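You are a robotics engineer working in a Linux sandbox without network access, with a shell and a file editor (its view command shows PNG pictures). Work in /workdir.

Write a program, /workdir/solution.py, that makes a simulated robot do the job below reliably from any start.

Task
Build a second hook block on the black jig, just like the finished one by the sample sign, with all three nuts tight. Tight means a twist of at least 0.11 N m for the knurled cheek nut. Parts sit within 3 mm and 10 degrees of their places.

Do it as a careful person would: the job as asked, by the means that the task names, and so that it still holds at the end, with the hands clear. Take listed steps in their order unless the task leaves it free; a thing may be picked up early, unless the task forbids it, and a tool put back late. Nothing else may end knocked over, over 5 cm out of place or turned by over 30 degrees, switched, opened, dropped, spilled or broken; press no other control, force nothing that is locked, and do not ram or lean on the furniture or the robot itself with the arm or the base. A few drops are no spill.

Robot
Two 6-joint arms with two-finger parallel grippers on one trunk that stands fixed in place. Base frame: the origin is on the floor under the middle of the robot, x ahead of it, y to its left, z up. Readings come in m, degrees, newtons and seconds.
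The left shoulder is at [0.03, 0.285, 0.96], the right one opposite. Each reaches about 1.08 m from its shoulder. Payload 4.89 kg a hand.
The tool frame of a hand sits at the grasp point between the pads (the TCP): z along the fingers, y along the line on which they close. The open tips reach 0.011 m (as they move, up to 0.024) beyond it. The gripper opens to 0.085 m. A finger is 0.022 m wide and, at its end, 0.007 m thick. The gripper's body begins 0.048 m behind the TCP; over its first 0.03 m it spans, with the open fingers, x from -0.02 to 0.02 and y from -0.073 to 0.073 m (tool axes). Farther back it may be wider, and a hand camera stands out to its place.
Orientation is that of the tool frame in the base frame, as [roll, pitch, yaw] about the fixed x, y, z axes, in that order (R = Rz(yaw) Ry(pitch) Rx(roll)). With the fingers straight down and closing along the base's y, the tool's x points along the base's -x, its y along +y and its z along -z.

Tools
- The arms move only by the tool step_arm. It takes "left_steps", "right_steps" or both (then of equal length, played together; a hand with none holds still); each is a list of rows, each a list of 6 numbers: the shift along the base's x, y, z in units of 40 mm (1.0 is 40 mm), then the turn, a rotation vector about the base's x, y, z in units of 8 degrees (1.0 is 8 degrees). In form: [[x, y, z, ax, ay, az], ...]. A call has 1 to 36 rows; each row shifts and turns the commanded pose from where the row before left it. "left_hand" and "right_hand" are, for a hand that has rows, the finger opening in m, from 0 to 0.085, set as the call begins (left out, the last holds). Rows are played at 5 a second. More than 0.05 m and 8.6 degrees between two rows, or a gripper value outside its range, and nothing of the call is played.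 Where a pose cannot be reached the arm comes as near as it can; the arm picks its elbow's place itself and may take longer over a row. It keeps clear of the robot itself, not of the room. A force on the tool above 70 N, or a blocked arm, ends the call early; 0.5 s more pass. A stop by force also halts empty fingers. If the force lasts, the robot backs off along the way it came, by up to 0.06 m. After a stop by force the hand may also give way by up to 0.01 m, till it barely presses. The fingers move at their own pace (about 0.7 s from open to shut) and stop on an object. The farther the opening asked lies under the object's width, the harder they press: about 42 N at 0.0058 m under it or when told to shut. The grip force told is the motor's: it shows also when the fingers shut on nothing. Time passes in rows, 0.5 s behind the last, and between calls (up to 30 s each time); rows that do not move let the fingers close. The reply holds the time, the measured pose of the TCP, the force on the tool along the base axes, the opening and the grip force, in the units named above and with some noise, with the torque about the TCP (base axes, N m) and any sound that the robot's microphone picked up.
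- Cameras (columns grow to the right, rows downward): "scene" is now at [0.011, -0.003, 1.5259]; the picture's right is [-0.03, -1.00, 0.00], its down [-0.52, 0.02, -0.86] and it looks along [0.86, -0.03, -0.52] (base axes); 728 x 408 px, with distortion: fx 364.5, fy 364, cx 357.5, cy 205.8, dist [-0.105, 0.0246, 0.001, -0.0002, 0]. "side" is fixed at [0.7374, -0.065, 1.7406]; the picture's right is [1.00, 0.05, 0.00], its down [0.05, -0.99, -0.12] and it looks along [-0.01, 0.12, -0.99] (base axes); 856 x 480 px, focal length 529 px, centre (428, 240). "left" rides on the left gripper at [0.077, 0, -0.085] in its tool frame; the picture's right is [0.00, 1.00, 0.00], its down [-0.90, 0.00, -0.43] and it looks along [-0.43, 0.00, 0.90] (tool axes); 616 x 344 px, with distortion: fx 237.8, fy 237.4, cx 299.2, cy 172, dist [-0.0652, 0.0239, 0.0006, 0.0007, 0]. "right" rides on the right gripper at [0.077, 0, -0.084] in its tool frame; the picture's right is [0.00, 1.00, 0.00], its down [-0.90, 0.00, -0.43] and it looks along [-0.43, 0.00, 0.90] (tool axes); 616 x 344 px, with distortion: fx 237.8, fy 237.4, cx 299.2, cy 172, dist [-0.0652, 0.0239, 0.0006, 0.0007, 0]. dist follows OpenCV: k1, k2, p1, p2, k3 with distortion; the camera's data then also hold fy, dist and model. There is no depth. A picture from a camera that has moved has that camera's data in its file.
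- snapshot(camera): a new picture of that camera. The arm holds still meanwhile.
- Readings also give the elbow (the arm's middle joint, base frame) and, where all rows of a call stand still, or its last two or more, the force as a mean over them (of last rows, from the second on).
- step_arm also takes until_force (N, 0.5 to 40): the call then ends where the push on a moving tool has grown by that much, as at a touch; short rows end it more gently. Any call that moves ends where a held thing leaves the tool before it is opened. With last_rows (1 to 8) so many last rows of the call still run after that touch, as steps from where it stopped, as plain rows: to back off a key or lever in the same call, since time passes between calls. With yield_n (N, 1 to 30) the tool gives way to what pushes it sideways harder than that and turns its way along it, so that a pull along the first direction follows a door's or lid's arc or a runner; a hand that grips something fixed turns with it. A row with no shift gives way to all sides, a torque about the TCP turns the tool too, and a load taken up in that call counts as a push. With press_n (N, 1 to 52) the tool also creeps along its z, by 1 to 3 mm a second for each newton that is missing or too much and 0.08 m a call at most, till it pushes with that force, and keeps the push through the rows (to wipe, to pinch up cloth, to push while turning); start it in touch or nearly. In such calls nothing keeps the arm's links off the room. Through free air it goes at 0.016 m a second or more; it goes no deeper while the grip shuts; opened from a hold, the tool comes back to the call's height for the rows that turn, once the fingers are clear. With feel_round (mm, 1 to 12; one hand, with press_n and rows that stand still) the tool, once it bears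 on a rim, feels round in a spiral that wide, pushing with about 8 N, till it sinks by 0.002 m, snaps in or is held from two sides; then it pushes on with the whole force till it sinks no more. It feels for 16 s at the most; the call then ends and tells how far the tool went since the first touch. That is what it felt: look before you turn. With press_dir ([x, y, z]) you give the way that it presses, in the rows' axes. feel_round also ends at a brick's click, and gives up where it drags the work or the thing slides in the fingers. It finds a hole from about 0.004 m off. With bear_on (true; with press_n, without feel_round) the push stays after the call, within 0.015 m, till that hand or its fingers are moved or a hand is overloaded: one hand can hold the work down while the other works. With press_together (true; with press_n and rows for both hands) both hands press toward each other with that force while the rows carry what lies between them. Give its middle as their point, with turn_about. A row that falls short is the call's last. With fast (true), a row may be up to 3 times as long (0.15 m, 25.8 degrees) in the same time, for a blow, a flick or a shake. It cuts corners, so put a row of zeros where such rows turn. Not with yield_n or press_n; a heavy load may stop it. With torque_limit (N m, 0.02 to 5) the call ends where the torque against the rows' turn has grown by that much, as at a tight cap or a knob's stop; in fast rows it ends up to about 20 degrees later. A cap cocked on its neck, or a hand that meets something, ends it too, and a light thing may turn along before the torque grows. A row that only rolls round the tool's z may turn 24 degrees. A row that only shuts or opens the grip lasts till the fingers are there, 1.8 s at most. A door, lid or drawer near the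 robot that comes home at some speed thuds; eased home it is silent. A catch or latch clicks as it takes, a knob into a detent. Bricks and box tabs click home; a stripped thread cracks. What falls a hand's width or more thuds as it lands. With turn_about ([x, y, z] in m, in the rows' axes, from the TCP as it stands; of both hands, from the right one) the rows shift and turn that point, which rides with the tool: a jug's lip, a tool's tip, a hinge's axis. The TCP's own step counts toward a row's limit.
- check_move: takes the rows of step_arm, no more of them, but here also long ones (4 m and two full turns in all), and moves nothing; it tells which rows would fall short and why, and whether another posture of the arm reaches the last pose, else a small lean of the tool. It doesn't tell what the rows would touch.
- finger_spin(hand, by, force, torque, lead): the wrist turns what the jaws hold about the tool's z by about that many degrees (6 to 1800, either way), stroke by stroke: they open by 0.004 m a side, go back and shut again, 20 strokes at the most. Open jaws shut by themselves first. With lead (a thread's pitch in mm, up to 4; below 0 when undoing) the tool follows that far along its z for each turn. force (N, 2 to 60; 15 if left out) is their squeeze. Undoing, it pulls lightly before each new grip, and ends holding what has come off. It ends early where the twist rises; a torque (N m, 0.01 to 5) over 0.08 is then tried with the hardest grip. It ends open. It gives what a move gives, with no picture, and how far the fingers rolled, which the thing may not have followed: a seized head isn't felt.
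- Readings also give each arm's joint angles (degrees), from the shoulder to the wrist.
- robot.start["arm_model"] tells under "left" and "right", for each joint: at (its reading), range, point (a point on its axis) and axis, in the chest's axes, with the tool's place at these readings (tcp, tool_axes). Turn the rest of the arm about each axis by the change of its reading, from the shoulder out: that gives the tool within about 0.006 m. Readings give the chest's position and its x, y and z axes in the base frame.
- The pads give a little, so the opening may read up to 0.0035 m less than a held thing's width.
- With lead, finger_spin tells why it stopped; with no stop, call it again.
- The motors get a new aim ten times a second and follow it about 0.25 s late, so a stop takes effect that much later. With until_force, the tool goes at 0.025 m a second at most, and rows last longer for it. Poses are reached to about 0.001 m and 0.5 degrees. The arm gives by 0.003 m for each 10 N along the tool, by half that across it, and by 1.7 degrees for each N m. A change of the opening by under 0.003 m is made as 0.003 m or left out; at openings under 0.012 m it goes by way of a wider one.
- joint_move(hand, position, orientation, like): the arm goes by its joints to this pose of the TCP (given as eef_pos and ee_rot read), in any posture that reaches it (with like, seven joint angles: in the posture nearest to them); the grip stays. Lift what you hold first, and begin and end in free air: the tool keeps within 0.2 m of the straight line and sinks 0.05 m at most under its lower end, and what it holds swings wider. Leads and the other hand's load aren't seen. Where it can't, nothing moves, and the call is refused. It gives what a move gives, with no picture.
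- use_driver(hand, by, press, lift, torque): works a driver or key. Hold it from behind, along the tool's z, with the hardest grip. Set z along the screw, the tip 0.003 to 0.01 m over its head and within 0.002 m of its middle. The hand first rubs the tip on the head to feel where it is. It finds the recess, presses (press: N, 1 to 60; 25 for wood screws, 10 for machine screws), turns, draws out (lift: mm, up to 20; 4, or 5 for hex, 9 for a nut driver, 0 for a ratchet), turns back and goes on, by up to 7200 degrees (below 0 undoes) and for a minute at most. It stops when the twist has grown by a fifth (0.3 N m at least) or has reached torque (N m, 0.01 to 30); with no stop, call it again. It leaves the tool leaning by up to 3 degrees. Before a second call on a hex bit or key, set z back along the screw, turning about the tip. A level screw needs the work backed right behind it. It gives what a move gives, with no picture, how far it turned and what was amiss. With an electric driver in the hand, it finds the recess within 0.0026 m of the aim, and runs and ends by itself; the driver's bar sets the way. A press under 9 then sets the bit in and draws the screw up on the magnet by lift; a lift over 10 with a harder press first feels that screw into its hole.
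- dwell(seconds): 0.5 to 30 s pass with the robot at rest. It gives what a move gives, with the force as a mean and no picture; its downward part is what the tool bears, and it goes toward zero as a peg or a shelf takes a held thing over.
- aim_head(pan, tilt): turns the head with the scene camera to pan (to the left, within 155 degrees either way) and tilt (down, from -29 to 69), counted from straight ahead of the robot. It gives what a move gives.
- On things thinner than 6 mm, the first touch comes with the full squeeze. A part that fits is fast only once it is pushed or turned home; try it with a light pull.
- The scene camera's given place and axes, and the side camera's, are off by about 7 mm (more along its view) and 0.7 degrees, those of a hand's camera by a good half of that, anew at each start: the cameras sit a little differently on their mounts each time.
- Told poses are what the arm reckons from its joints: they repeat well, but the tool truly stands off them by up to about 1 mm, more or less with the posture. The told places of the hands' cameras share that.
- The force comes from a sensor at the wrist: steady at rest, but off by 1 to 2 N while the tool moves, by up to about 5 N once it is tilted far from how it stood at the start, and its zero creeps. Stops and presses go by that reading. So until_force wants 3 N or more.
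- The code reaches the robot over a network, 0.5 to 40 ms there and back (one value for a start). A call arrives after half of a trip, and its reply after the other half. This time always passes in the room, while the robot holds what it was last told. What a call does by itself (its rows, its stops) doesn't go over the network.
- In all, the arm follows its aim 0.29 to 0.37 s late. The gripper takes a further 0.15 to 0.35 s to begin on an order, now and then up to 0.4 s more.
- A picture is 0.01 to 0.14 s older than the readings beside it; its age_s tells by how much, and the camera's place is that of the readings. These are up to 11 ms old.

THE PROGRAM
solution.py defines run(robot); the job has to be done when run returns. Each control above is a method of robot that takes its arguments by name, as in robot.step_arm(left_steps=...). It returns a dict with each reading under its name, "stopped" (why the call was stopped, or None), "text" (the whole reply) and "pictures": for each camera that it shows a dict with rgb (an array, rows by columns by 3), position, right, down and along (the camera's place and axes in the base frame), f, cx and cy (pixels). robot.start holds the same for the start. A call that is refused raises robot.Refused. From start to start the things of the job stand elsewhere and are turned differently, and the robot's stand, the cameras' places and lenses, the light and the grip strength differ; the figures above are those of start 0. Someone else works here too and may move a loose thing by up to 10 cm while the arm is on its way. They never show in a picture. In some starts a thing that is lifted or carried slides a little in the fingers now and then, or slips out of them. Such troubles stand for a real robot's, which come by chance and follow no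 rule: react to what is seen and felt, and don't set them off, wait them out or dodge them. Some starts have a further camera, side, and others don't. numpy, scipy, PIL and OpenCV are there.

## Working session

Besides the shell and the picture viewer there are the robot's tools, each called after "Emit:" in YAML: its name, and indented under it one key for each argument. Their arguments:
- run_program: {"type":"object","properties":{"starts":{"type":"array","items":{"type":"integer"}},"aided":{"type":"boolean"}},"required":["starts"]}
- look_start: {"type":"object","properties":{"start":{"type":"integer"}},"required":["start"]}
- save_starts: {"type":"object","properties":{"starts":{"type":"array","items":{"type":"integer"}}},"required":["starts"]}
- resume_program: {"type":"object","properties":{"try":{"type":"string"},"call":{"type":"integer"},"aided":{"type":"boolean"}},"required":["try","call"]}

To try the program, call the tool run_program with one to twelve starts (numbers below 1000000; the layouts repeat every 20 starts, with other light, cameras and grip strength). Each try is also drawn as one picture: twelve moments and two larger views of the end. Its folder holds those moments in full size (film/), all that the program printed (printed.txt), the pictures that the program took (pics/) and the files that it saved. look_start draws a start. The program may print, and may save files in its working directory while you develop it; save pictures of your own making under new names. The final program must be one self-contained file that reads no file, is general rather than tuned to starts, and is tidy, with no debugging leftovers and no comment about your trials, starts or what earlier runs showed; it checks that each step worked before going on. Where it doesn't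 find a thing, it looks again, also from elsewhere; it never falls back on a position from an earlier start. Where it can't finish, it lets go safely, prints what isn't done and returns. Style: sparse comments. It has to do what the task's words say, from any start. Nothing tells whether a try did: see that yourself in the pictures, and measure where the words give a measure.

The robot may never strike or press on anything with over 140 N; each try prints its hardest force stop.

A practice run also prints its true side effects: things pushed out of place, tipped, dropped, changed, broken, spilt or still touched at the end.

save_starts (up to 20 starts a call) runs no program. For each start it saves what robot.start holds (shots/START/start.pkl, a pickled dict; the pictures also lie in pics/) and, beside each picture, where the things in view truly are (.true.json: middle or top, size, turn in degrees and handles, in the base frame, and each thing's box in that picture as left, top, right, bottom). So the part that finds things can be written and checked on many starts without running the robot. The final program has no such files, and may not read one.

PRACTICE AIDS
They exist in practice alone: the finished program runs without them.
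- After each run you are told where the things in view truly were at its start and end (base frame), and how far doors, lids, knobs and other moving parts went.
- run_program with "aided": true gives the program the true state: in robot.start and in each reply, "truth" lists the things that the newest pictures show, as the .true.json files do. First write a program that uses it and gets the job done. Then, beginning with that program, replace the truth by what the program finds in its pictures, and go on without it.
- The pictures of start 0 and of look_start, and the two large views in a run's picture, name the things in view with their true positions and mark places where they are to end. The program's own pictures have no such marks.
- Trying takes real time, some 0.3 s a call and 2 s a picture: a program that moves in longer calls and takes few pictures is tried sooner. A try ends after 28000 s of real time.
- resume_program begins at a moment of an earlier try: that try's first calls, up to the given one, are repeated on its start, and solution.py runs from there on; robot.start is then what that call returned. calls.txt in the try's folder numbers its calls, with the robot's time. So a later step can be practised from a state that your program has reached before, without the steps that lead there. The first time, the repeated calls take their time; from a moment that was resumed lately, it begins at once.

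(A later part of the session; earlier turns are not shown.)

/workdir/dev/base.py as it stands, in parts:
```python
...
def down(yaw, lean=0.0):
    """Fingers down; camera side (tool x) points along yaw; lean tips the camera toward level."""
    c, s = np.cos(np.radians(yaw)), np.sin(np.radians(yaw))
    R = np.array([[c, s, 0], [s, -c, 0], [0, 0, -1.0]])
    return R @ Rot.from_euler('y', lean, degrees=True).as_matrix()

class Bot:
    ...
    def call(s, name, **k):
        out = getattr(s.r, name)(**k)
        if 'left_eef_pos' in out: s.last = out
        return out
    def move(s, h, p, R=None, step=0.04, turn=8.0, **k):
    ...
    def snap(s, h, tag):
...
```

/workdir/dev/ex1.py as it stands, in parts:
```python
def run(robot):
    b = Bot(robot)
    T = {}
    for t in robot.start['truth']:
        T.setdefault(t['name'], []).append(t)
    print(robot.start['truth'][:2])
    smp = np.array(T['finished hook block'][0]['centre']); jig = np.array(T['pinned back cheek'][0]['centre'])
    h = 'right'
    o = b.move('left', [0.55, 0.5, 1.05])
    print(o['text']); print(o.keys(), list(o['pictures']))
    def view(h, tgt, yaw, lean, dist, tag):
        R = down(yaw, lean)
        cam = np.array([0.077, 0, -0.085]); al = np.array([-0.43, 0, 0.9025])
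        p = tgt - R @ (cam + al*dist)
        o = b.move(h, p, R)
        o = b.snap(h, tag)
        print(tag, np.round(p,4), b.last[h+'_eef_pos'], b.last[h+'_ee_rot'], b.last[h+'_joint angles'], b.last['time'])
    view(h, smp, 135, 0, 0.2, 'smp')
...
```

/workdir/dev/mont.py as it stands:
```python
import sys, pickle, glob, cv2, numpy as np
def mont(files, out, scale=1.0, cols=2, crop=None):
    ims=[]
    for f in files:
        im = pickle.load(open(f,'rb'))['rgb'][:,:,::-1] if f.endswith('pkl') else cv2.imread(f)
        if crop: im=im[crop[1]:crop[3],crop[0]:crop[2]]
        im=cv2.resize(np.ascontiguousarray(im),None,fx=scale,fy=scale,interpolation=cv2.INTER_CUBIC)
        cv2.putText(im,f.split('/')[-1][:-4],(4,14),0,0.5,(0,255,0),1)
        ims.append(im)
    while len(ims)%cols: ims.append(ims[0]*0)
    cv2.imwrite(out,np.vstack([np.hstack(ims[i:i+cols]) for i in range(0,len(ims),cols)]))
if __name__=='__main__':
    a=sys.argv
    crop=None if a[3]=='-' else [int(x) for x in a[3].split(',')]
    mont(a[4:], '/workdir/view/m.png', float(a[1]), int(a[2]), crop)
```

View /workdir/view/m.png

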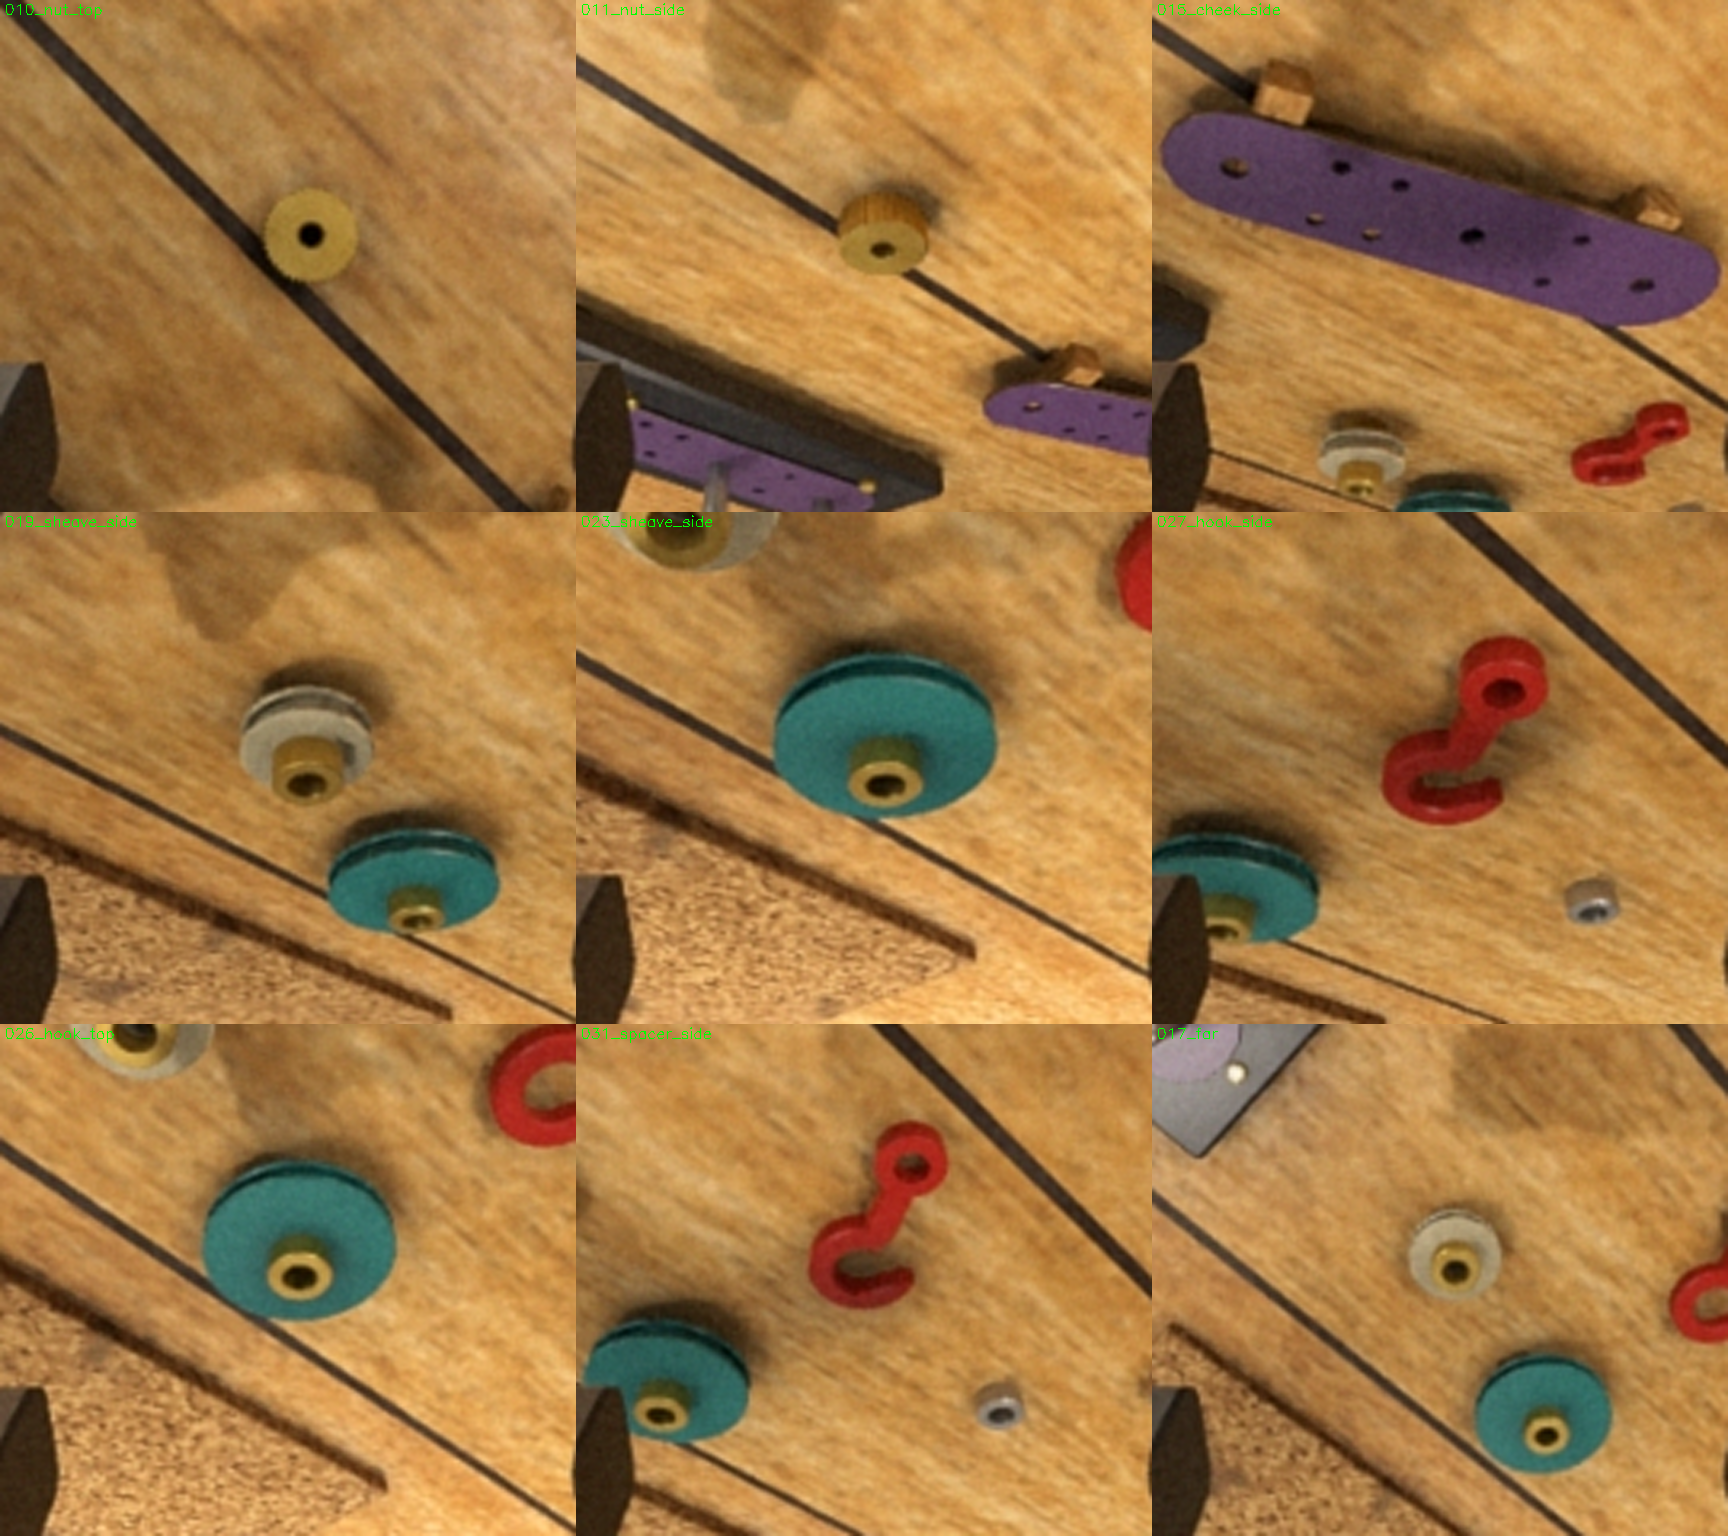

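```bash
cd /workdir; cat > dev/geo.py <<'E'
import numpy as np, cv2, pickle, json
def project(pic, P):
    P=np.asarray(P,float)-pic['position']
    x=P@pic['right']; y=P@pic['down']; z=P@pic['along']
    x=x/z; y=y/z
    k1,k2,p1,p2,k3=pic.get('dist',np.zeros(5))
    r=x*x+y*y; g=1+r*(k1+r*(k2+r*k3))
    xd=x*g+2*p1*x*y+p2*(r+2*x*x); yd=y*g+p1*(r+2*y*y)+2*p2*x*y
    return np.stack([pic['f']*xd+pic['cx'], pic.get('fy',pic['f'])*yd+pic['cy']],-1)
def ortho(pic, c, half, res, z, yaw=0):
    hx,hy=half if hasattr(half,'__len__') else (half,half)
    u=np.arange(-hx,hx+res/2,res); v=np.arange(hy,-hy-res/2,-res)
    U,V=np.meshgrid(u,v); ca,sa=np.cos(np.radians(yaw)),np.sin(np.radians(yaw))
    P=np.stack([c[0]+ca*U-sa*V,c[1]+sa*U+ca*V,U*0+z],-1)
    m=project(pic,P).astype(np.float32)
    return cv2.remap(pic['rgb'],m[...,0],m[...,1],cv2.INTER_CUBIC)
def truth(s):
    seen={}
    for c in ['scene','left','right','side']:
        try: T=json.load(open(f'/workdir/shots/{s}/pics/000_{c}.true.json'))['things']
        except FileNotFoundError: continue
        for t in T: seen[(t['name'],tuple(t['centre']))]=t
    return list(seen.values())
E
cat > /tmp/a.py <<'E'
import sys; sys.path.insert(0,'dev')
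from geo import *
ims=[]
for s in range(20):
    d=pickle.load(open(f'shots/{s}/start.pkl','rb')); T=truth(s)
    sm=[t for t in T if t['name']=='finished hook block']
    if sm: c=np.array(sm[0]['centre']); yaw=sm[0]['yaw']
    elif s==6: c=np.array([0.528,-0.258,0.779]); yaw=-135
    else: c=np.array([0.805,-0.259,0.779]); yaw=-90
    u=np.array([np.cos(np.radians(yaw)),np.sin(np.radians(yaw)),0]); v=np.array([-u[1],u[0],0])
    jig=c-0.2425*u+0.025*v
    im=ortho(d['pictures']['side'],jig-0.02*v-0.02*u,(0.4,0.15),0.0015,0.775,yaw)[:,:,::-1].copy()
    cv2.drawMarker(im,(int(0.42/0.0015),int(0.13/0.0015)),(0,255,0),0,8)
    cv2.putText(im,str(s),(4,14),0,0.5,(0,255,0),1); ims.append(im)
    B={'L':np.array([.06,.42]),'R':np.array([.06,-.42])}
    dist=lambda p:min(np.linalg.norm(p[:2]-b) for b in B.values())
    print(s,'jig',jig[:2].round(3),[ (k,[round(float(np.linalg.norm((jig+a*u)[:2]-b)),3) for a in (0.052,-0.048)]) for k,b in B.items()], [(t['name'][-6:],round(float(dist(np.array(t['centre']))),3)) for t in T if t['name'].split()[-1] in ('sheave','spacer','hook','nut','cheek') and dist(np.array(t['centre']))>0.88])
ims.append(ims[0]*0)
cv2.imwrite('view/m.png', np.vstack([np.hstack(ims[i:i+3]) for i in range(0,21,3)]))
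E
python3 /tmp/a.py
```

```text
0 jig [ 0.88  -0.066] [('L', [0.981, 0.93]), ('R', [0.874, 0.913])] [('sheave', 0.912)]
1 jig [ 0.93  -0.017] [('L', [0.998, 0.953]), ('R', [0.938, 0.98])] [('sheave', 0.898), (' cheek', 0.882)]
2 jig [ 0.752 -0.068] [('L', [0.84, 0.856]), ('R', [0.727, 0.822])] [('sheave', 0.887), ('sheave', 0.934), ('spacer', 0.921), ('spacer', 0.898)]
3 jig [ 0.752 -0.139] [('L', [0.886, 0.896]), ('R', [0.699, 0.791])] [('sheave', 0.905), ('sheave', 0.964), ('spacer', 0.886)]
4 jig [ 0.681 -0.068] [('L', [0.786, 0.797]), ('R', [0.664, 0.76])] []
5 jig [ 0.681 -0.068] [('L', [0.786, 0.797]), ('R', [0.664, 0.76])] [('sheave', 0.9)]
6 jig [ 0.717 -0.104] [('L', [0.836, 0.847]), ('R', [0.68, 0.775])] [('sheave', 0.911), ('sheave', 0.899)]
7 jig [0.717 0.109] [('L', [0.711, 0.745]), ('R', [0.792, 0.891])] []
8 jig [ 0.83  -0.017] [('L', [0.912, 0.862]), ('R', [0.846, 0.893])] []
9 jig [0.646 0.038] [('L', [0.691, 0.711]), ('R', [0.692, 0.791])] []
10 jig [ 0.717 -0.033] [('L', [0.791, 0.808]), ('R', [0.712, 0.809])] []
11 jig [0.681 0.003] [('L', [0.74, 0.759]), ('R', [0.7, 0.799])] []
12 jig [0.681 0.073] [('L', [0.699, 0.726]), ('R', [0.741, 0.841])] []
13 jig [0.83  0.083] [('L', [0.862, 0.822]), ('R', [0.893, 0.947])] []
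14 jig [ 0.717 -0.033] [('L', [0.791, 0.808]), ('R', [0.712, 0.809])] [('sheave', 0.894)]
15 jig [0.681 0.003] [('L', [0.74, 0.759]), ('R', [0.7, 0.799])] []
16 jig [ 0.752 -0.068] [('L', [0.84, 0.856]), ('R', [0.727, 0.822])] [('sheave', 0.918), ('sheave', 0.95)]
17 jig [0.681 0.073] [('L', [0.699, 0.726]), ('R', [0.741, 0.841])] []
18 jig [ 0.787 -0.103] [('L', [0.889, 0.905]), ('R', [0.745, 0.838])] [('sheave', 0.897), ('sheave', 1.008), ('spacer', 0.937), ('spacer', 0.899)]
19 jig [0.681 0.003] [('L', [0.74, 0.759]), ('R', [0.7, 0.799])] []
```

View /workdir/view/m.png

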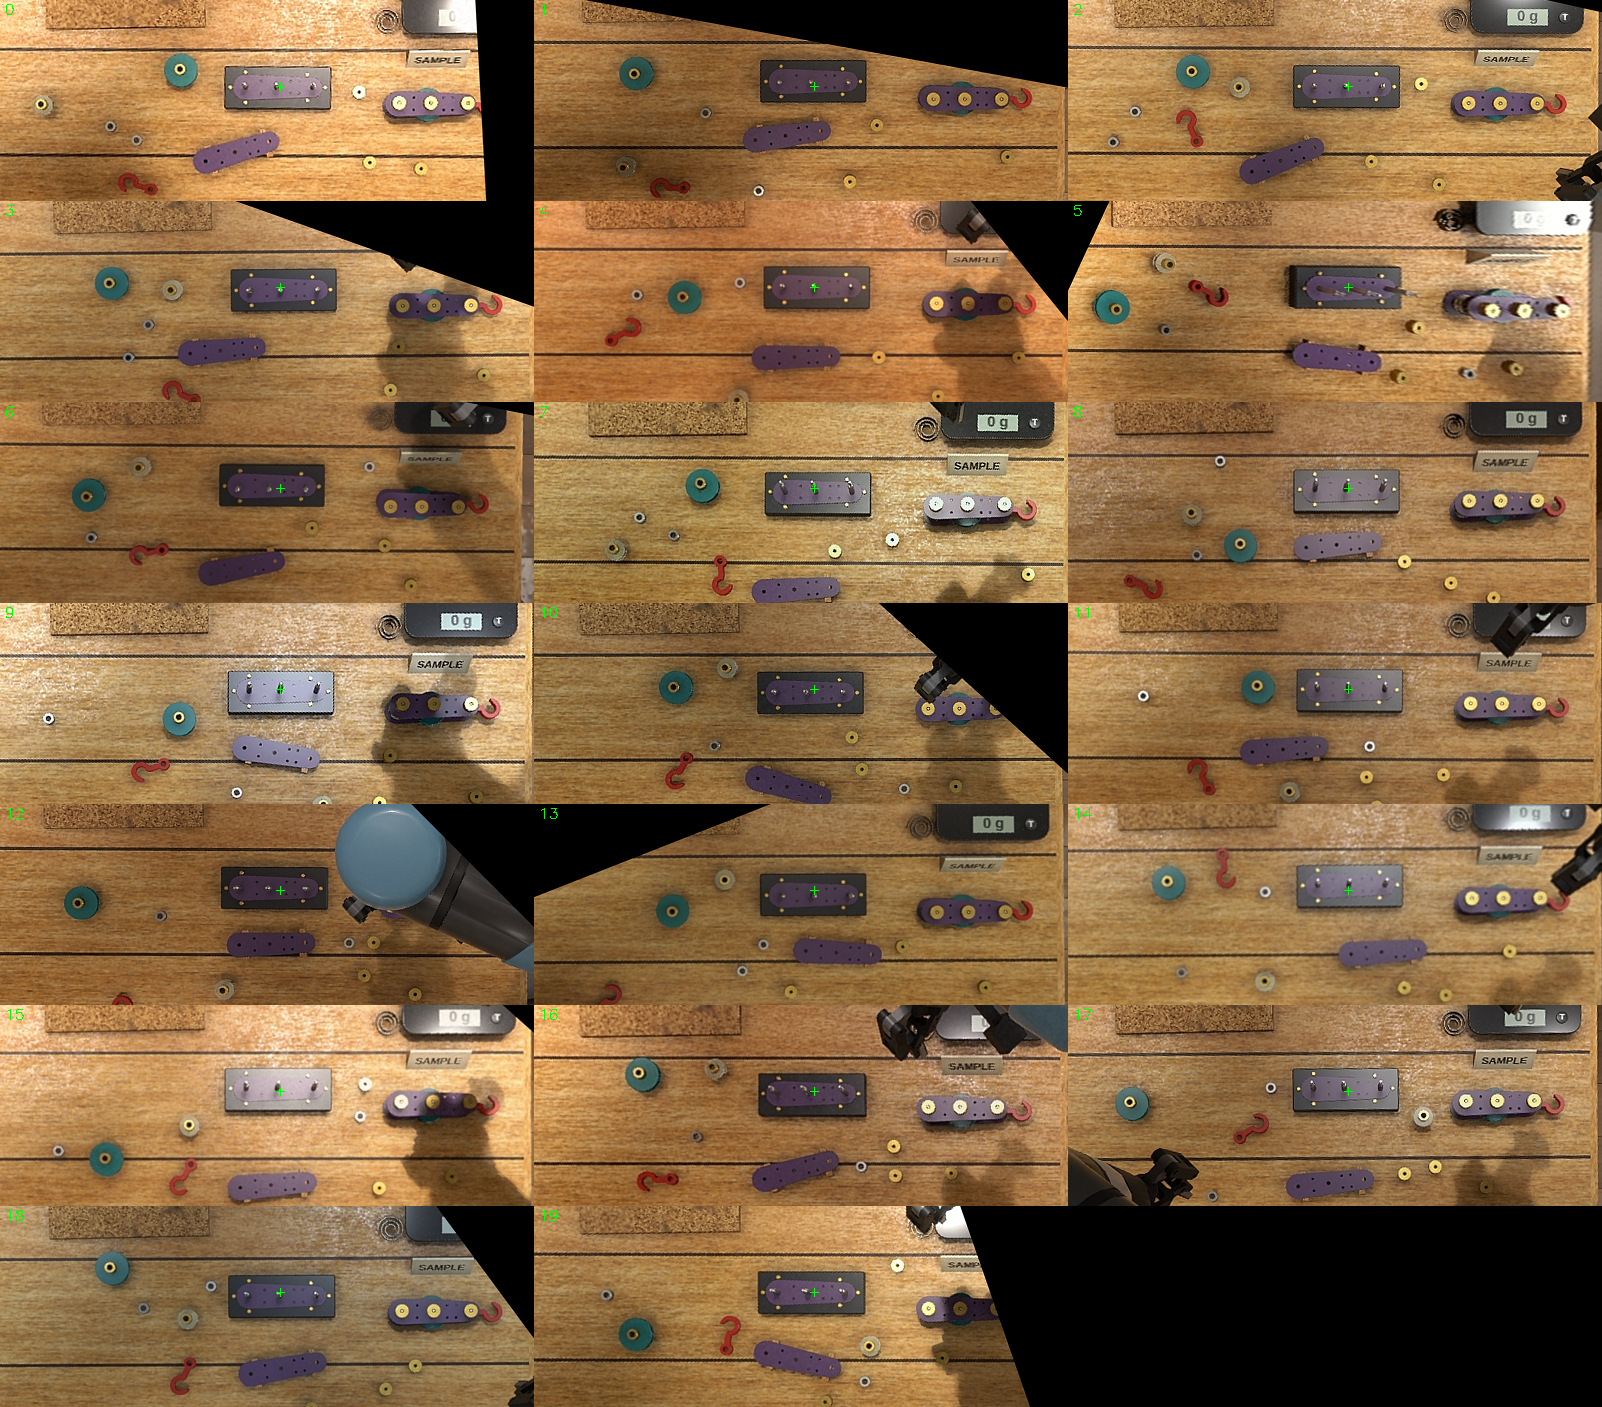

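```bash
cd /workdir; cat > dev/ex2.py <<'E'
def run(robot):
    b = Bot(robot); h='right'
    jig = np.array([0.752,-0.068,0.776])
    b.move('left', [0.5, 0.45, 1.08])
    def st(tag):
        L=b.last; print(tag, L['time'], L[h+'_eef_pos'], L[h+'_ee_rot'], 'F',L[h+'_wrist_force'], 'T',L[h+'_wrist_torque'], L[h+'_width'], L[h+'_grip_force'], L['stopped'])
    def view(yaw, off, z, lean=0):
        R=down(yaw,lean); p=jig+R[:,0]*off; p[2]=z
        b.move(h,p,R); st(f'want {p.round(4)}')
        b.call('dwell',seconds=0.5); st('  dwell')
        b.snap(h,'cal')
    view(135,0,0.92); 
    for k in range(3):
        b.call('dwell',seconds=0.5); st('  dwell')
    for k in range(3):
        b.call('step_arm',right_steps=[[0]*6]*2); st('  zero')
    for k in range(4):
        b.call('step_arm',right_steps=[[0.0003/0.04,0,0,0,0,0]]); st('  +0.3mm')
    for yaw in (135,90,45,135,180,225,270):
        view(yaw,0,0.85)
    view(225,-0.05,0.85); view(135,-0.07,0.85); view(135,0.0,0.86,-20); view(135,-0.04,0.86,20)
    view(135,0,0.88)
    free=np.array([0.63,-0.09,0.82])
    b.move(h,[free[0],free[1],0.88],down(180))
    for w in (0.085,0.07,0.05,0.034,0.028,0.02,0.016,0.0):
        b.move(h,free,down(180))
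        b.call('step_arm',right_steps=[[0]*6]*4,right_hand=w); st(f'w {w}')
        b.snap(h,f'w{int(w*1000)}')
        b.move(h,[free[0],free[1],0.79],down(180))
        b.call('step_arm',right_steps=[[0,0,-0.025,0,0,0]]*25,until_force=4); st('  touch')
        b.call('step_arm',right_steps=[[0]*6]*3); st('  still')
    print(b.last['text'])
    b.move(h,[free[0],free[1],0.88],down(180),right_hand=0.085)
    b.move(h,[jig[0],jig[1],0.88],down(225))
    b.move(h,[jig[0],jig[1],0.784],down(225),step=0.02); st('down'); b.snap(h,'jiggrip')
    b.call('step_arm',right_steps=[[0]*6]*6,right_hand=0.06); st('grip'); b.snap(h,'jiggrip')
    for k in range(5):
        o=b.call('step_arm',right_steps=[[-0.025,0,0,0,0,0]]*3+[[0]*6]*3,until_force=25); st('pull')
    b.snap(h,'jiggrip')
    b.call('step_arm',right_steps=[[0]*6]*6,right_hand=0.085); st('open')
    b.move(h,[jig[0],jig[1],0.88],down(225)); b.snap(h,'after')
E
cat dev/base.py dev/ex2.py > solution.py
```

```text
(no output)
```

Emit:
run_program:
  starts: [2]
  aided: true

```text
start 2: the program ran to its end; ended at 136 s after 114 calls; force stops 0; side effects: none; picture: runs/004_start2/film.png
truly, at the start (base frame, m): small cream sheave middle [0.864, 0.046, 0.772], turned -130.0 degrees; large teal sheave middle [0.93, 0.079, 0.772], turned -91.0 degrees; hook spacer middle [0.95, 0.184, 0.764], turned 36.0 degrees; red hook middle [0.873, 0.143, 0.764], turned -19.0 degrees; hook spacer middle [0.94, 0.24, 0.764], turned -100.0 degrees; front cheek middle [0.743, 0.078, 0.77], turned -114.0 degrees; knurled cheek nut middle [0.646, -0.015, 0.765], turned 73.0 degrees; knurled cheek nut middle [0.676, -0.151, 0.765], turned -152.0 degrees; knurled cheek nut middle [0.55, -0.063, 0.765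], turned -163.0 degrees; finished hook block middle [0.563, -0.222, 0.779], turned -135.0 degrees; cheek rest middle [0.741, 0.075, 0.764], turned -114.0 degrees; sample sign middle [0.615, -0.269, 0.773], turned -135.0 degrees; kitchen scale tare button middle [0.597, -0.371, 0.779], slid to -0.0 (shut 0.0, open 0.002); broken mainspring middle [0.709, -0.254, 0.764], turned -135.0 degrees; pinned back cheek middle [0.752, -0.068, 0.793], turned -135.0 degrees; iron assembly jig middle [0.752, -0.068, 0.769], turned -135.0 degrees
truly, at the end (base frame, m): small cream sheave middle [0.864, 0.046, 0.772], turned -130.0 degrees; large teal sheave middle [0.93, 0.079, 0.772], turned -91.0 degrees; hook spacer middle [0.95, 0.184, 0.764], turned 36.0 degrees; red hook middle [0.873, 0.143, 0.764], turned -19.0 degrees; hook spacer middle [0.94, 0.24, 0.764], turned -100.0 degrees; front cheek middle [0.743, 0.078, 0.77], turned -114.0 degrees; knurled cheek nut middle [0.646, -0.015, 0.765], turned 73.0 degrees; knurled cheek nut middle [0.676, -0.151, 0.765], turned -152.0 degrees; knurled cheek nut middle [0.55, -0.063, 0.765], turned -163.0 degrees; pinned back cheek middle [0.739, -0.068, 0.793], turned -135.0 degrees; iron assembly jig middle [0.739, -0.068, 0.769], turned -135.0 degrees; cheek rest middle [0.741, 0.075, 0.764], turned -114.0 degrees; zero button middle [0.817, -0.244, 0.783], slid to -0.0 (shut 0.0, open 0.003); tachometer pointer middle [0.855, -0.224, 0.781], turned to 0.0 degrees (shut 0.0, open 270.0); hand tachometer middle [0.834, -0.233, 0.772], turned 33.0 degrees; tachometer spindle middle [0.9, -0.19, 0.77], turned to -0.0 degrees (shut 0.0, open 360.0)
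truly, parts that move: kitchen scale tare button slides from 0 (shut) to 2 (open) mm: -0 at the start, -0 to -0 on the way, -0 at the end; zero button slides from 0 (shut) to 3 (open) mm: -0 at the start, -0 to -0 on the way, -0 at the end; tachometer spindle turns from 0 (shut) to 360 (open) degrees: -0 at the start, -0 to -0 on the way, -0 at the end; tachometer pointer turns from 0 (shut) to 270 (open) degrees: 0 at the start, 0 to 0 on the way, 0 at the end
ch as was asked; the commanded pose now lies on the row's line, as far along as the tool got
  still 107.3 [0.6303, -0.0899, 0.7845] [180.0, 0.0, 179.9] F [-0.8, -0.4, 0.4] T [0.07, -0.09, 0.02] 0.0164 0.0 None
w 0.0 110.0 [0.63, -0.0902, 0.82] [-180.0, 0.0, -179.6] F [-1.5, 0.4, 0.7] T [-0.06, -0.22, 0.01] 0.0 16.2 None
  touch 113.3 [0.6299, -0.0903, 0.7841] [180.0, 0.0, 179.9] F [-1.0, -0.6, 1.2] T [0.1, -0.13, 0.02] 0.0 16.2 stopped in row 9 (right hand): the force on the tool changed by as much as was asked; the commanded pose now lies on the row's line, as far along as the tool got
  still 114.6 [0.6299, -0.0903, 0.7841] [180.0, 0.0, 180.0] F [-1.1, -0.6, 0.6] T [0.09, -0.15, 0.03] 0.0 15.6 None
time: 114.6
left_eef_pos: [0.4996, 0.4498, 1.0802]
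left_ee_rot: [-180.0, 0.0, -180.0]
left_wrist_force: [0.2, -0.7, 0.0]
left_mean force: [0.21, -0.77, -0.05]
left_wrist_torque: [0.1, 0.02, 0.01]
left_width: 0.0852
left_grip_force: 0.1
left_joint angles: [-21.6, -9.2, 0.0, 107.6, 98.4, 90.0, -21.6]
left_elbow: [-0.001, 0.388, 1.3801]
right_eef_pos: [0.6299, -0.0903, 0.7841]
right_ee_rot: [180.0, 0.0, 180.0]
right_wrist_force: [-1.1, -0.6, 0.6]
right_mean force: [-1.04, -0.6, 0.66]
right_wrist_torque: [0.09, -0.15, 0.03]
right_width: 0.0
right_grip_force: 15.6
right_joint angles: [18.3, 37.8, 0.0, 95.8, 133.6, 90.0, 18.4]
right_elbow: [0.3051, -0.3311, 1.2959]
right joints allow a turn about the tool's z of: [150.0, -190.0]
chest position: [-0.0001, -0.0002, 0.9601]
chest axes: [[1.0, 0.0, 0.0], [0.0, 1.0, 0.0], [0.0, 0.0, 1.0]]
head pan, tilt: [5.8, 45.9]
down 119.3 [0.752, -0.0673, 0.7849] [-179.9, 0.0, -135.1] F [-1.3, -0.1, -0.2] T [0.03, -0.17, 0.02] 0.0852 0.1 None
grip 122.6 [0.752, -0.0674, 0.7846] [-179.9, 0.0, -135.1] F [-2.6, -1.0, 2.9] T [0.19, 0.1, 0.03] 0.064 21.3 None
pull 124.5 [0.7497, -0.0678, 0.7846] [-179.7, 0.1, -135.2] F [4.2, -0.3, 0.0] T [0.17, -0.07, -0.04] 0.064 21.6 None
pull 126.3 [0.747, -0.0679, 0.7846] [-179.7, 0.1, -135.2] F [0.7, 2.0, -0.2] T [-0.11, -0.27, 0.0] 0.064 22.3 None
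pull 128.2 [0.7436, -0.0684, 0.7847] [-179.7, 0.1, -135.2] F [1.6, 0.5, 0.8] T [-0.22, -0.34, 0.04] 0.064 22.0 None
pull 130.0 [0.7402, -0.0677, 0.7844] [-179.6, 0.0, -135.1] F [3.9, 1.1, -0.2] T [0.13, 0.23, -0.01] 0.064 22.2 None
pull 131.9 [0.738, -0.068, 0.7844] [-179.7, 0.1, -135.1] F [3.1, 0.2, 0.7] T [0.1, 0.13, 0.06] 0.064 21.0 None
open 135.2 [0.7379, -0.068, 0.7844] [-179.6, 0.1, -135.1] F [-0.7, 0.0, 0.0] T [-0.01, -0.1, 0.02] 0.0852 0.0 None
```

```bash
cd /workdir; head -68 runs/004_start2/printed.txt | cut -c1-150; cd runs/004_start2; python3 ../../dev/mont.py 0.95 3 - 001* 002* 003* 005* 006* 007* 009* 010* 011* 013* 016* 018* 
```

```text
want [ 0.752 -0.068  0.92 ] 4.4 [0.7526, -0.0675, 0.9199] [180.0, 0.1, 135.0] F [-1.6, -0.7, 0.0] T [0.1, -0.22, 0.01] 0.0852 0.1 None
  dwell 5.5 [0.7523, -0.0676, 0.9202] [180.0, 0.1, 135.0] F [-1.5, -0.5, 0.1] T [0.08, -0.19, 0.01] 0.0852 0.1 None
  dwell 6.5 [0.7523, -0.0676, 0.9202] [180.0, 0.1, 135.0] F [-1.5, -0.6, -0.2] T [0.09, -0.2, 0.01] 0.0852 0.1 None
  dwell 7.5 [0.7523, -0.0676, 0.9202] [180.0, 0.1, 135.0] F [-1.1, -0.7, 0.1] T [0.1, -0.15, 0.01] 0.0852 0.0 None
  dwell 8.6 [0.7523, -0.0676, 0.9202] [180.0, 0.1, 135.0] F [-1.4, -0.4, 0.2] T [0.06, -0.19, 0.0] 0.0852 0.1 None
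  zero 9.6 [0.7523, -0.0676, 0.9202] [180.0, 0.1, 135.0] F [-1.2, -0.4, 0.4] T [0.06, -0.15, 0.0] 0.0852 0.1 None
  zero 10.7 [0.7523, -0.0676, 0.9202] [180.0, 0.1, 135.0] F [-1.2, -0.4, 0.4] T [0.07, -0.15, 0.01] 0.0852 0.1 None
  zero 11.7 [0.7523, -0.0676, 0.9202] [180.0, 0.1, 135.0] F [-1.3, -0.5, 0.2] T [0.08, -0.18, 0.0] 0.0852 0.1 None
  +0.3mm 12.5 [0.7523, -0.0676, 0.9202] [180.0, 0.1, 135.0] F [-1.4, -0.1, 0.3] T [0.03, -0.19, 0.01] 0.0852 0.0 None
  +0.3mm 13.4 [0.7523, -0.0676, 0.9202] [180.0, 0.1, 135.0] F [-1.4, -0.5, 0.0] T [0.08, -0.18, 0.01] 0.0852 0.1 None
  +0.3mm 14.2 [0.7529, -0.0675, 0.9201] [180.0, 0.1, 135.0] F [-1.8, -0.6, 0.2] T [0.09, -0.25, 0.02] 0.0852 0.0 None
  +0.3mm 15.1 [0.753, -0.0675, 0.9201] [180.0, 0.1, 135.0] F [-1.6, -0.5, 0.4] T [0.06, -0.22, 0.02] 0.0852 0.0 None
want [ 0.752 -0.068  0.85 ] 16.1 [0.7517, -0.0685, 0.8503] [180.0, 0.1, 135.0] F [-0.7, -0.2, 0.9] T [0.02, -0.1, 0.01] 0.0852 0.0 None
  dwell 17.2 [0.7518, -0.0687, 0.8499] [180.0, 0.1, 135.0] F [-0.7, -0.2, 0.7] T [0.03, -0.1, 0.02] 0.0852 0.0 None
want [ 0.752 -0.068  0.85 ] 19.0 [0.7517, -0.0683, 0.85] [179.9, -0.3, 90.0] F [-0.6, 0.3, 0.4] T [-0.04, -0.07, 0.0] 0.0852 0.0 None
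  dwell 20.1 [0.7518, -0.0684, 0.85] [179.9, -0.3, 90.1] F [-1.2, 0.3, 0.4] T [-0.04, -0.16, 0.0] 0.0852 0.1 None
want [ 0.752 -0.068  0.85 ] 21.9 [0.7519, -0.0672, 0.8504] [-179.8, -0.1, 45.0] F [-0.9, -0.3, -0.2] T [0.04, -0.14, 0.01] 0.0852 0.1 None
  dwell 22.9 [0.7519, -0.0672, 0.8503] [-179.8, -0.1, 45.2] F [-1.0, -0.2, 0.1] T [0.02, -0.14, 0.01] 0.0852 0.0 None
want [ 0.752 -0.068  0.85 ] 26.0 [0.7517, -0.0682, 0.8502] [179.9, 0.2, 134.8] F [-0.8, 0.3, 0.3] T [-0.02, -0.13, 0.0] 0.0852 0.1 None
  dwell 27.1 [0.7517, -0.0682, 0.8501] [-180.0, 0.2, 134.6] F [-0.7, 0.0, 0.3] T [0.01, -0.1, 0.0] 0.0852 0.1 None
want [ 0.752 -0.068  0.85 ] 28.9 [0.7516, -0.0682, 0.8502] [179.9, 0.2, -179.8] F [-1.5, 0.4, -0.1] T [-0.08, -0.22, 0.0] 0.0852 0.1 None
  dwell 29.9 [0.7516, -0.0682, 0.8501] [179.9, 0.2, -179.9] F [-1.4, 0.6, 0.2] T [-0.11, -0.21, 0.01] 0.0852 0.1 None
want [ 0.752 -0.068  0.85 ] 31.8 [0.7525, -0.0682, 0.8502] [179.9, -0.1, -134.8] F [-0.7, -0.2, 0.0] T [0.04, -0.09, 0.02] 0.0852 0.2 None
  dwell 32.8 [0.7525, -0.0682, 0.8503] [179.9, -0.1, -134.9] F [-0.6, -0.2, -0.1] T [0.03, -0.07, 0.02] 0.0852 0.0 None
want [ 0.752 -0.068  0.85 ] 34.7 [0.7521, -0.0684, 0.85] [179.9, -0.1, -89.9] F [-0.4, 0.3, 0.4] T [-0.07, -0.04, 0.01] 0.0852 0.0 None
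  dwell 35.7 [0.7521, -0.0684, 0.8502] [179.9, -0.1, -90.1] F [-0.5, 0.6, 0.7] T [-0.1, -0.06, 0.02] 0.0852 0.1 None
want [ 0.7874 -0.0326  0.85  ] 37.6 [0.7877, -0.032, 0.8502] [180.0, -0.3, -135.1] F [-0.9, -0.5, 0.1] T [0.07, -0.15, -0.01] 0.0852 0.0 None
  dwell 38.6 [0.7877, -0.0321, 0.8503] [180.0, -0.2, -135.0] F [-1.0, -0.5, 0.2] T [0.06, -0.15, -0.01] 0.0852 0.0 None
want [ 0.8015 -0.1175  0.85  ] 41.7 [0.8008, -0.1176, 0.8502] [180.0, 0.1, 134.9] F [-0.8, 0.6, 0.3] T [-0.07, -0.12, 0.01] 0.0852 0.1 None
  dwell 42.7 [0.8007, -0.1173, 0.85] [-180.0, 0.1, 135.1] F [-1.1, 0.4, 0.0] T [-0.05, -0.14, 0.01] 0.0852 0.1 None
want [ 0.752 -0.068  0.86 ] 44.0 [0.7523, -0.0689, 0.8606] [179.9, 20.3, 135.0] F [0.0, -0.2, -1.1] T [-0.03, -0.03, 0.06] 0.0852 0.0 None
  dwell 45.0 [0.752, -0.0686, 0.8603] [180.0, 20.2, 135.0] F [-0.7, -0.4, -0.8] T [0.02, -0.11, 0.07] 0.0852 0.0 None
want [ 0.7786 -0.0946  0.86  ] 47.0 [0.7785, -0.0942, 0.8602] [179.9, -20.2, 135.1] F [-0.8, -0.4, 1.1] T [0.01, -0.17, -0.07] 0.0852 0.1 None
  dwell 48.1 [0.7783, -0.094, 0.8602] [179.9, -20.1, 135.1] F [-1.0, -0.2, 1.2] T [-0.02, -0.19, -0.06] 0.0852 0.1 None
want [ 0.752 -0.068  0.88 ] 49.3 [0.7526, -0.0689, 0.8802] [-179.7, 0.1, 135.0] F [-0.5, 0.2, 0.0] T [-0.02, -0.05, 0.02] 0.0852 0.0 None
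  dwell 50.4 [0.7525, -0.0687, 0.8802] [-179.7, 0.1, 135.0] F [-0.7, 0.2, -0.1] T [-0.04, -0.09, 0.02] 0.0852 0.1 None
w 0.085 54.8 [0.6302, -0.0899, 0.8191] [-179.9, 0.0, 180.0] F [-0.5, 0.3, 0.3] T [-0.05, -0.06, 0.01] 0.0852 0.0 None
  touch 60.8 [0.6304, -0.0907, 0.7709] [180.0, -0.1, 180.0] F [-1.5, -0.7, 1.5] T [0.09, -0.16, 0.03] 0.0852 0.3 stopped in row 23 (right hand): the f
  still 62.1 [0.6304, -0.0906, 0.771] [180.0, 0.0, 180.0] F [-1.6, -0.2, 0.9] T [0.03, -0.19, 0.03] 0.0852 0.3 None
w 0.07 65.0 [0.6293, -0.0899, 0.82] [-179.9, 0.0, 180.0] F [-1.1, 0.2, -0.5] T [-0.04, -0.14, 0.01] 0.0704 0.1 None
  touch 69.8 [0.6306, -0.0893, 0.7764] [180.0, 0.0, 180.0] F [-1.3, 0.4, 0.8] T [-0.07, -0.17, 0.04] 0.0704 0.2 stopped in row 17 (right hand): the fo
  still 71.0 [0.6306, -0.0893, 0.7764] [-179.9, 0.0, 180.0] F [-0.9, 0.6, 0.8] T [-0.09, -0.11, 0.04] 0.0704 0.4 None
w 0.05 73.9 [0.6296, -0.0902, 0.8198] [179.6, -0.1, 179.9] F [-0.4, 0.4, -0.1] T [-0.04, -0.07, 0.01] 0.0504 0.0 None
  touch 77.6 [0.6301, -0.0899, 0.781] [-180.0, -0.1, 179.9] F [-1.2, -0.3, 0.8] T [0.04, -0.2, 0.02] 0.0504 0.1 stopped in row 11 (right hand): the fo
  still 78.8 [0.6301, -0.0898, 0.7811] [-180.0, -0.1, 179.9] F [-1.2, -0.4, 0.5] T [0.05, -0.18, 0.02] 0.0504 0.0 None
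w 0.034 81.5 [0.6303, -0.0901, 0.82] [-180.0, 0.0, 179.9] F [-0.5, -0.5, 0.1] T [0.08, -0.07, 0.02] 0.0344 0.1 None
  touch 84.8 [0.6298, -0.0901, 0.7834] [-180.0, 0.0, 179.9] F [-1.6, -0.4, 1.2] T [0.04, -0.21, 0.02] 0.0344 0.1 stopped in row 9 (right hand): the fo
  still 86.0 [0.6298, -0.0901, 0.7834] [-180.0, 0.0, 179.9] F [-1.2, -0.5, 0.7] T [0.06, -0.15, 0.03] 0.0344 0.0 None
w 0.028 88.9 [0.6303, -0.0899, 0.8199] [-180.0, 0.0, -179.6] F [-0.8, -0.2, 0.0] T [0.04, -0.12, 0.01] 0.0284 0.1 None
  touch 92.2 [0.6295, -0.0902, 0.7839] [180.0, 0.0, 179.9] F [-1.0, -0.3, 0.9] T [0.01, -0.13, 0.0] 0.0284 0.0 stopped in row 9 (right hand): the forc
  still 93.4 [0.6295, -0.0902, 0.7839] [180.0, 0.0, 179.9] F [-0.9, 0.1, 0.9] T [-0.05, -0.11, 0.0] 0.0284 0.0 None
w 0.02 96.1 [0.6301, -0.09, 0.8201] [180.0, 0.0, 179.9] F [-0.9, 0.0, -0.4] T [-0.01, -0.12, 0.03] 0.0204 0.1 None
  touch 99.3 [0.63, -0.0897, 0.7842] [180.0, 0.0, 179.9] F [-1.3, -0.3, 1.7] T [0.04, -0.13, 0.03] 0.0204 0.1 stopped in row 9 (right hand): the force
  still 100.6 [0.63, -0.0897, 0.7842] [180.0, 0.0, 179.9] F [-1.0, 0.1, 1.1] T [-0.01, -0.12, 0.01] 0.0204 0.0 None
w 0.016 103.1 [0.6298, -0.0903, 0.8203] [180.0, 0.0, 179.9] F [-0.7, -0.2, 0.2] T [0.0, -0.09, 0.01] 0.0164 0.0 None
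  touch 106.1 [0.6303, -0.0899, 0.7845] [180.0, 0.0, 179.9] F [-1.1, -0.4, 0.9] T [0.07, -0.14, 0.03] 0.0164 0.0 stopped in row 8 (right hand): the fo
  still 107.3 [0.6303, -0.0899, 0.7845] [180.0, 0.0, 179.9] F [-0.8, -0.4, 0.4] T [0.07, -0.09, 0.02] 0.0164 0.0 None
w 0.0 110.0 [0.63, -0.0902, 0.82] [-180.0, 0.0, -179.6] F [-1.5, 0.4, 0.7] T [-0.06, -0.22, 0.01] 0.0 16.2 None
  touch 113.3 [0.6299, -0.0903, 0.7841] [180.0, 0.0, 179.9] F [-1.0, -0.6, 1.2] T [0.1, -0.13, 0.02] 0.0 16.2 stopped in row 9 (right hand): the force
  still 114.6 [0.6299, -0.0903, 0.7841] [180.0, 0.0, 180.0] F [-1.1, -0.6, 0.6] T [0.09, -0.15, 0.03] 0.0 15.6 None
time: 114.6
left_eef_pos: [0.4996, 0.4498, 1.0802]
left_ee_rot: [-180.0, 0.0, -180.0]
left_wrist_force: [0.2, -0.7, 0.0]
left_mean force: [0.21, -0.77, -0.05]
left_wrist_torque: [0.1, 0.02, 0.01]
left_width: 0.0852
left_grip_force: 0.1
```

View /workdir/view/m.png

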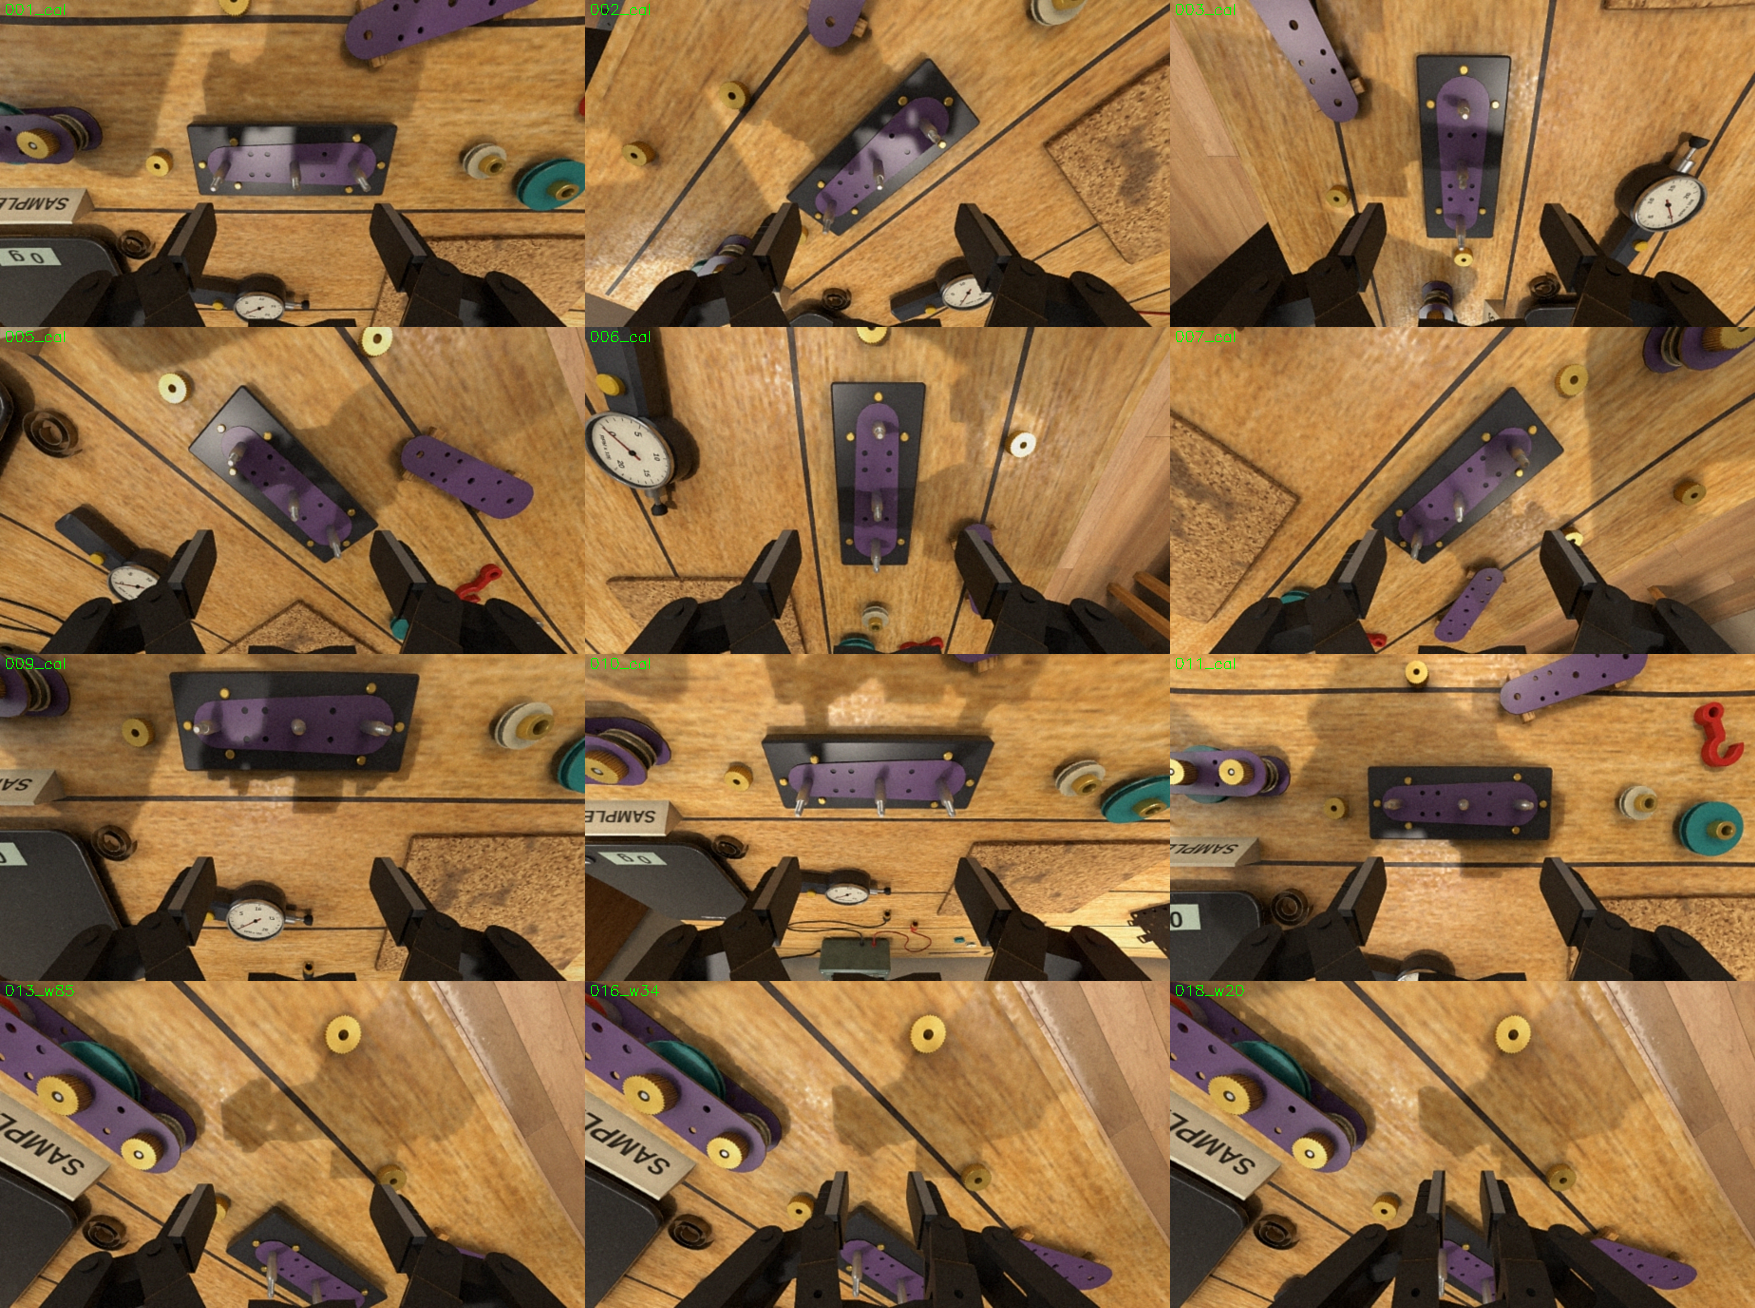

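```bash
cd /workdir; cat > /tmp/a.py <<'E'
import sys; sys.path.insert(0,'dev')
from geo import *
L=lambda f:pickle.load(open(f,'rb'))
def grid(im,half,res,step=0.01):
    im=im[:,:,::-1].copy(); hx,hy=half
    for u in np.arange(-0.1,0.101,step):
        x=int(round((u+hx)/res)); y=int(round((hy-u)/res))
        cv2.line(im,(x,0),(x,10),(0,255,0)); cv2.line(im,(0,y),(10,y),(0,255,0))
        cv2.putText(im,f'{u*1000:.0f}',(x-8,22),0,0.35,(0,255,0))
    return im
h=(0.1,0.034); r=0.000125
a=grid(ortho(L('runs/003_start2/006_jig_top.pkl'),(0.752,-0.068),h,r,0.776,-135),h,r)
b=grid(ortho(L('runs/003_start2/001_smp_top.pkl'),(0.563,-0.222),h,r,0.788,-135),h,r)
c=grid(ortho(L('runs/003_start2/014_cheek_top.pkl'),(0.743,0.078),h,r,0.771,-114),h,r)
cv2.imwrite('view/m.png',np.vstack([a,b,c]))
E
python3 /tmp/a.py
```

```text
(no output)
```

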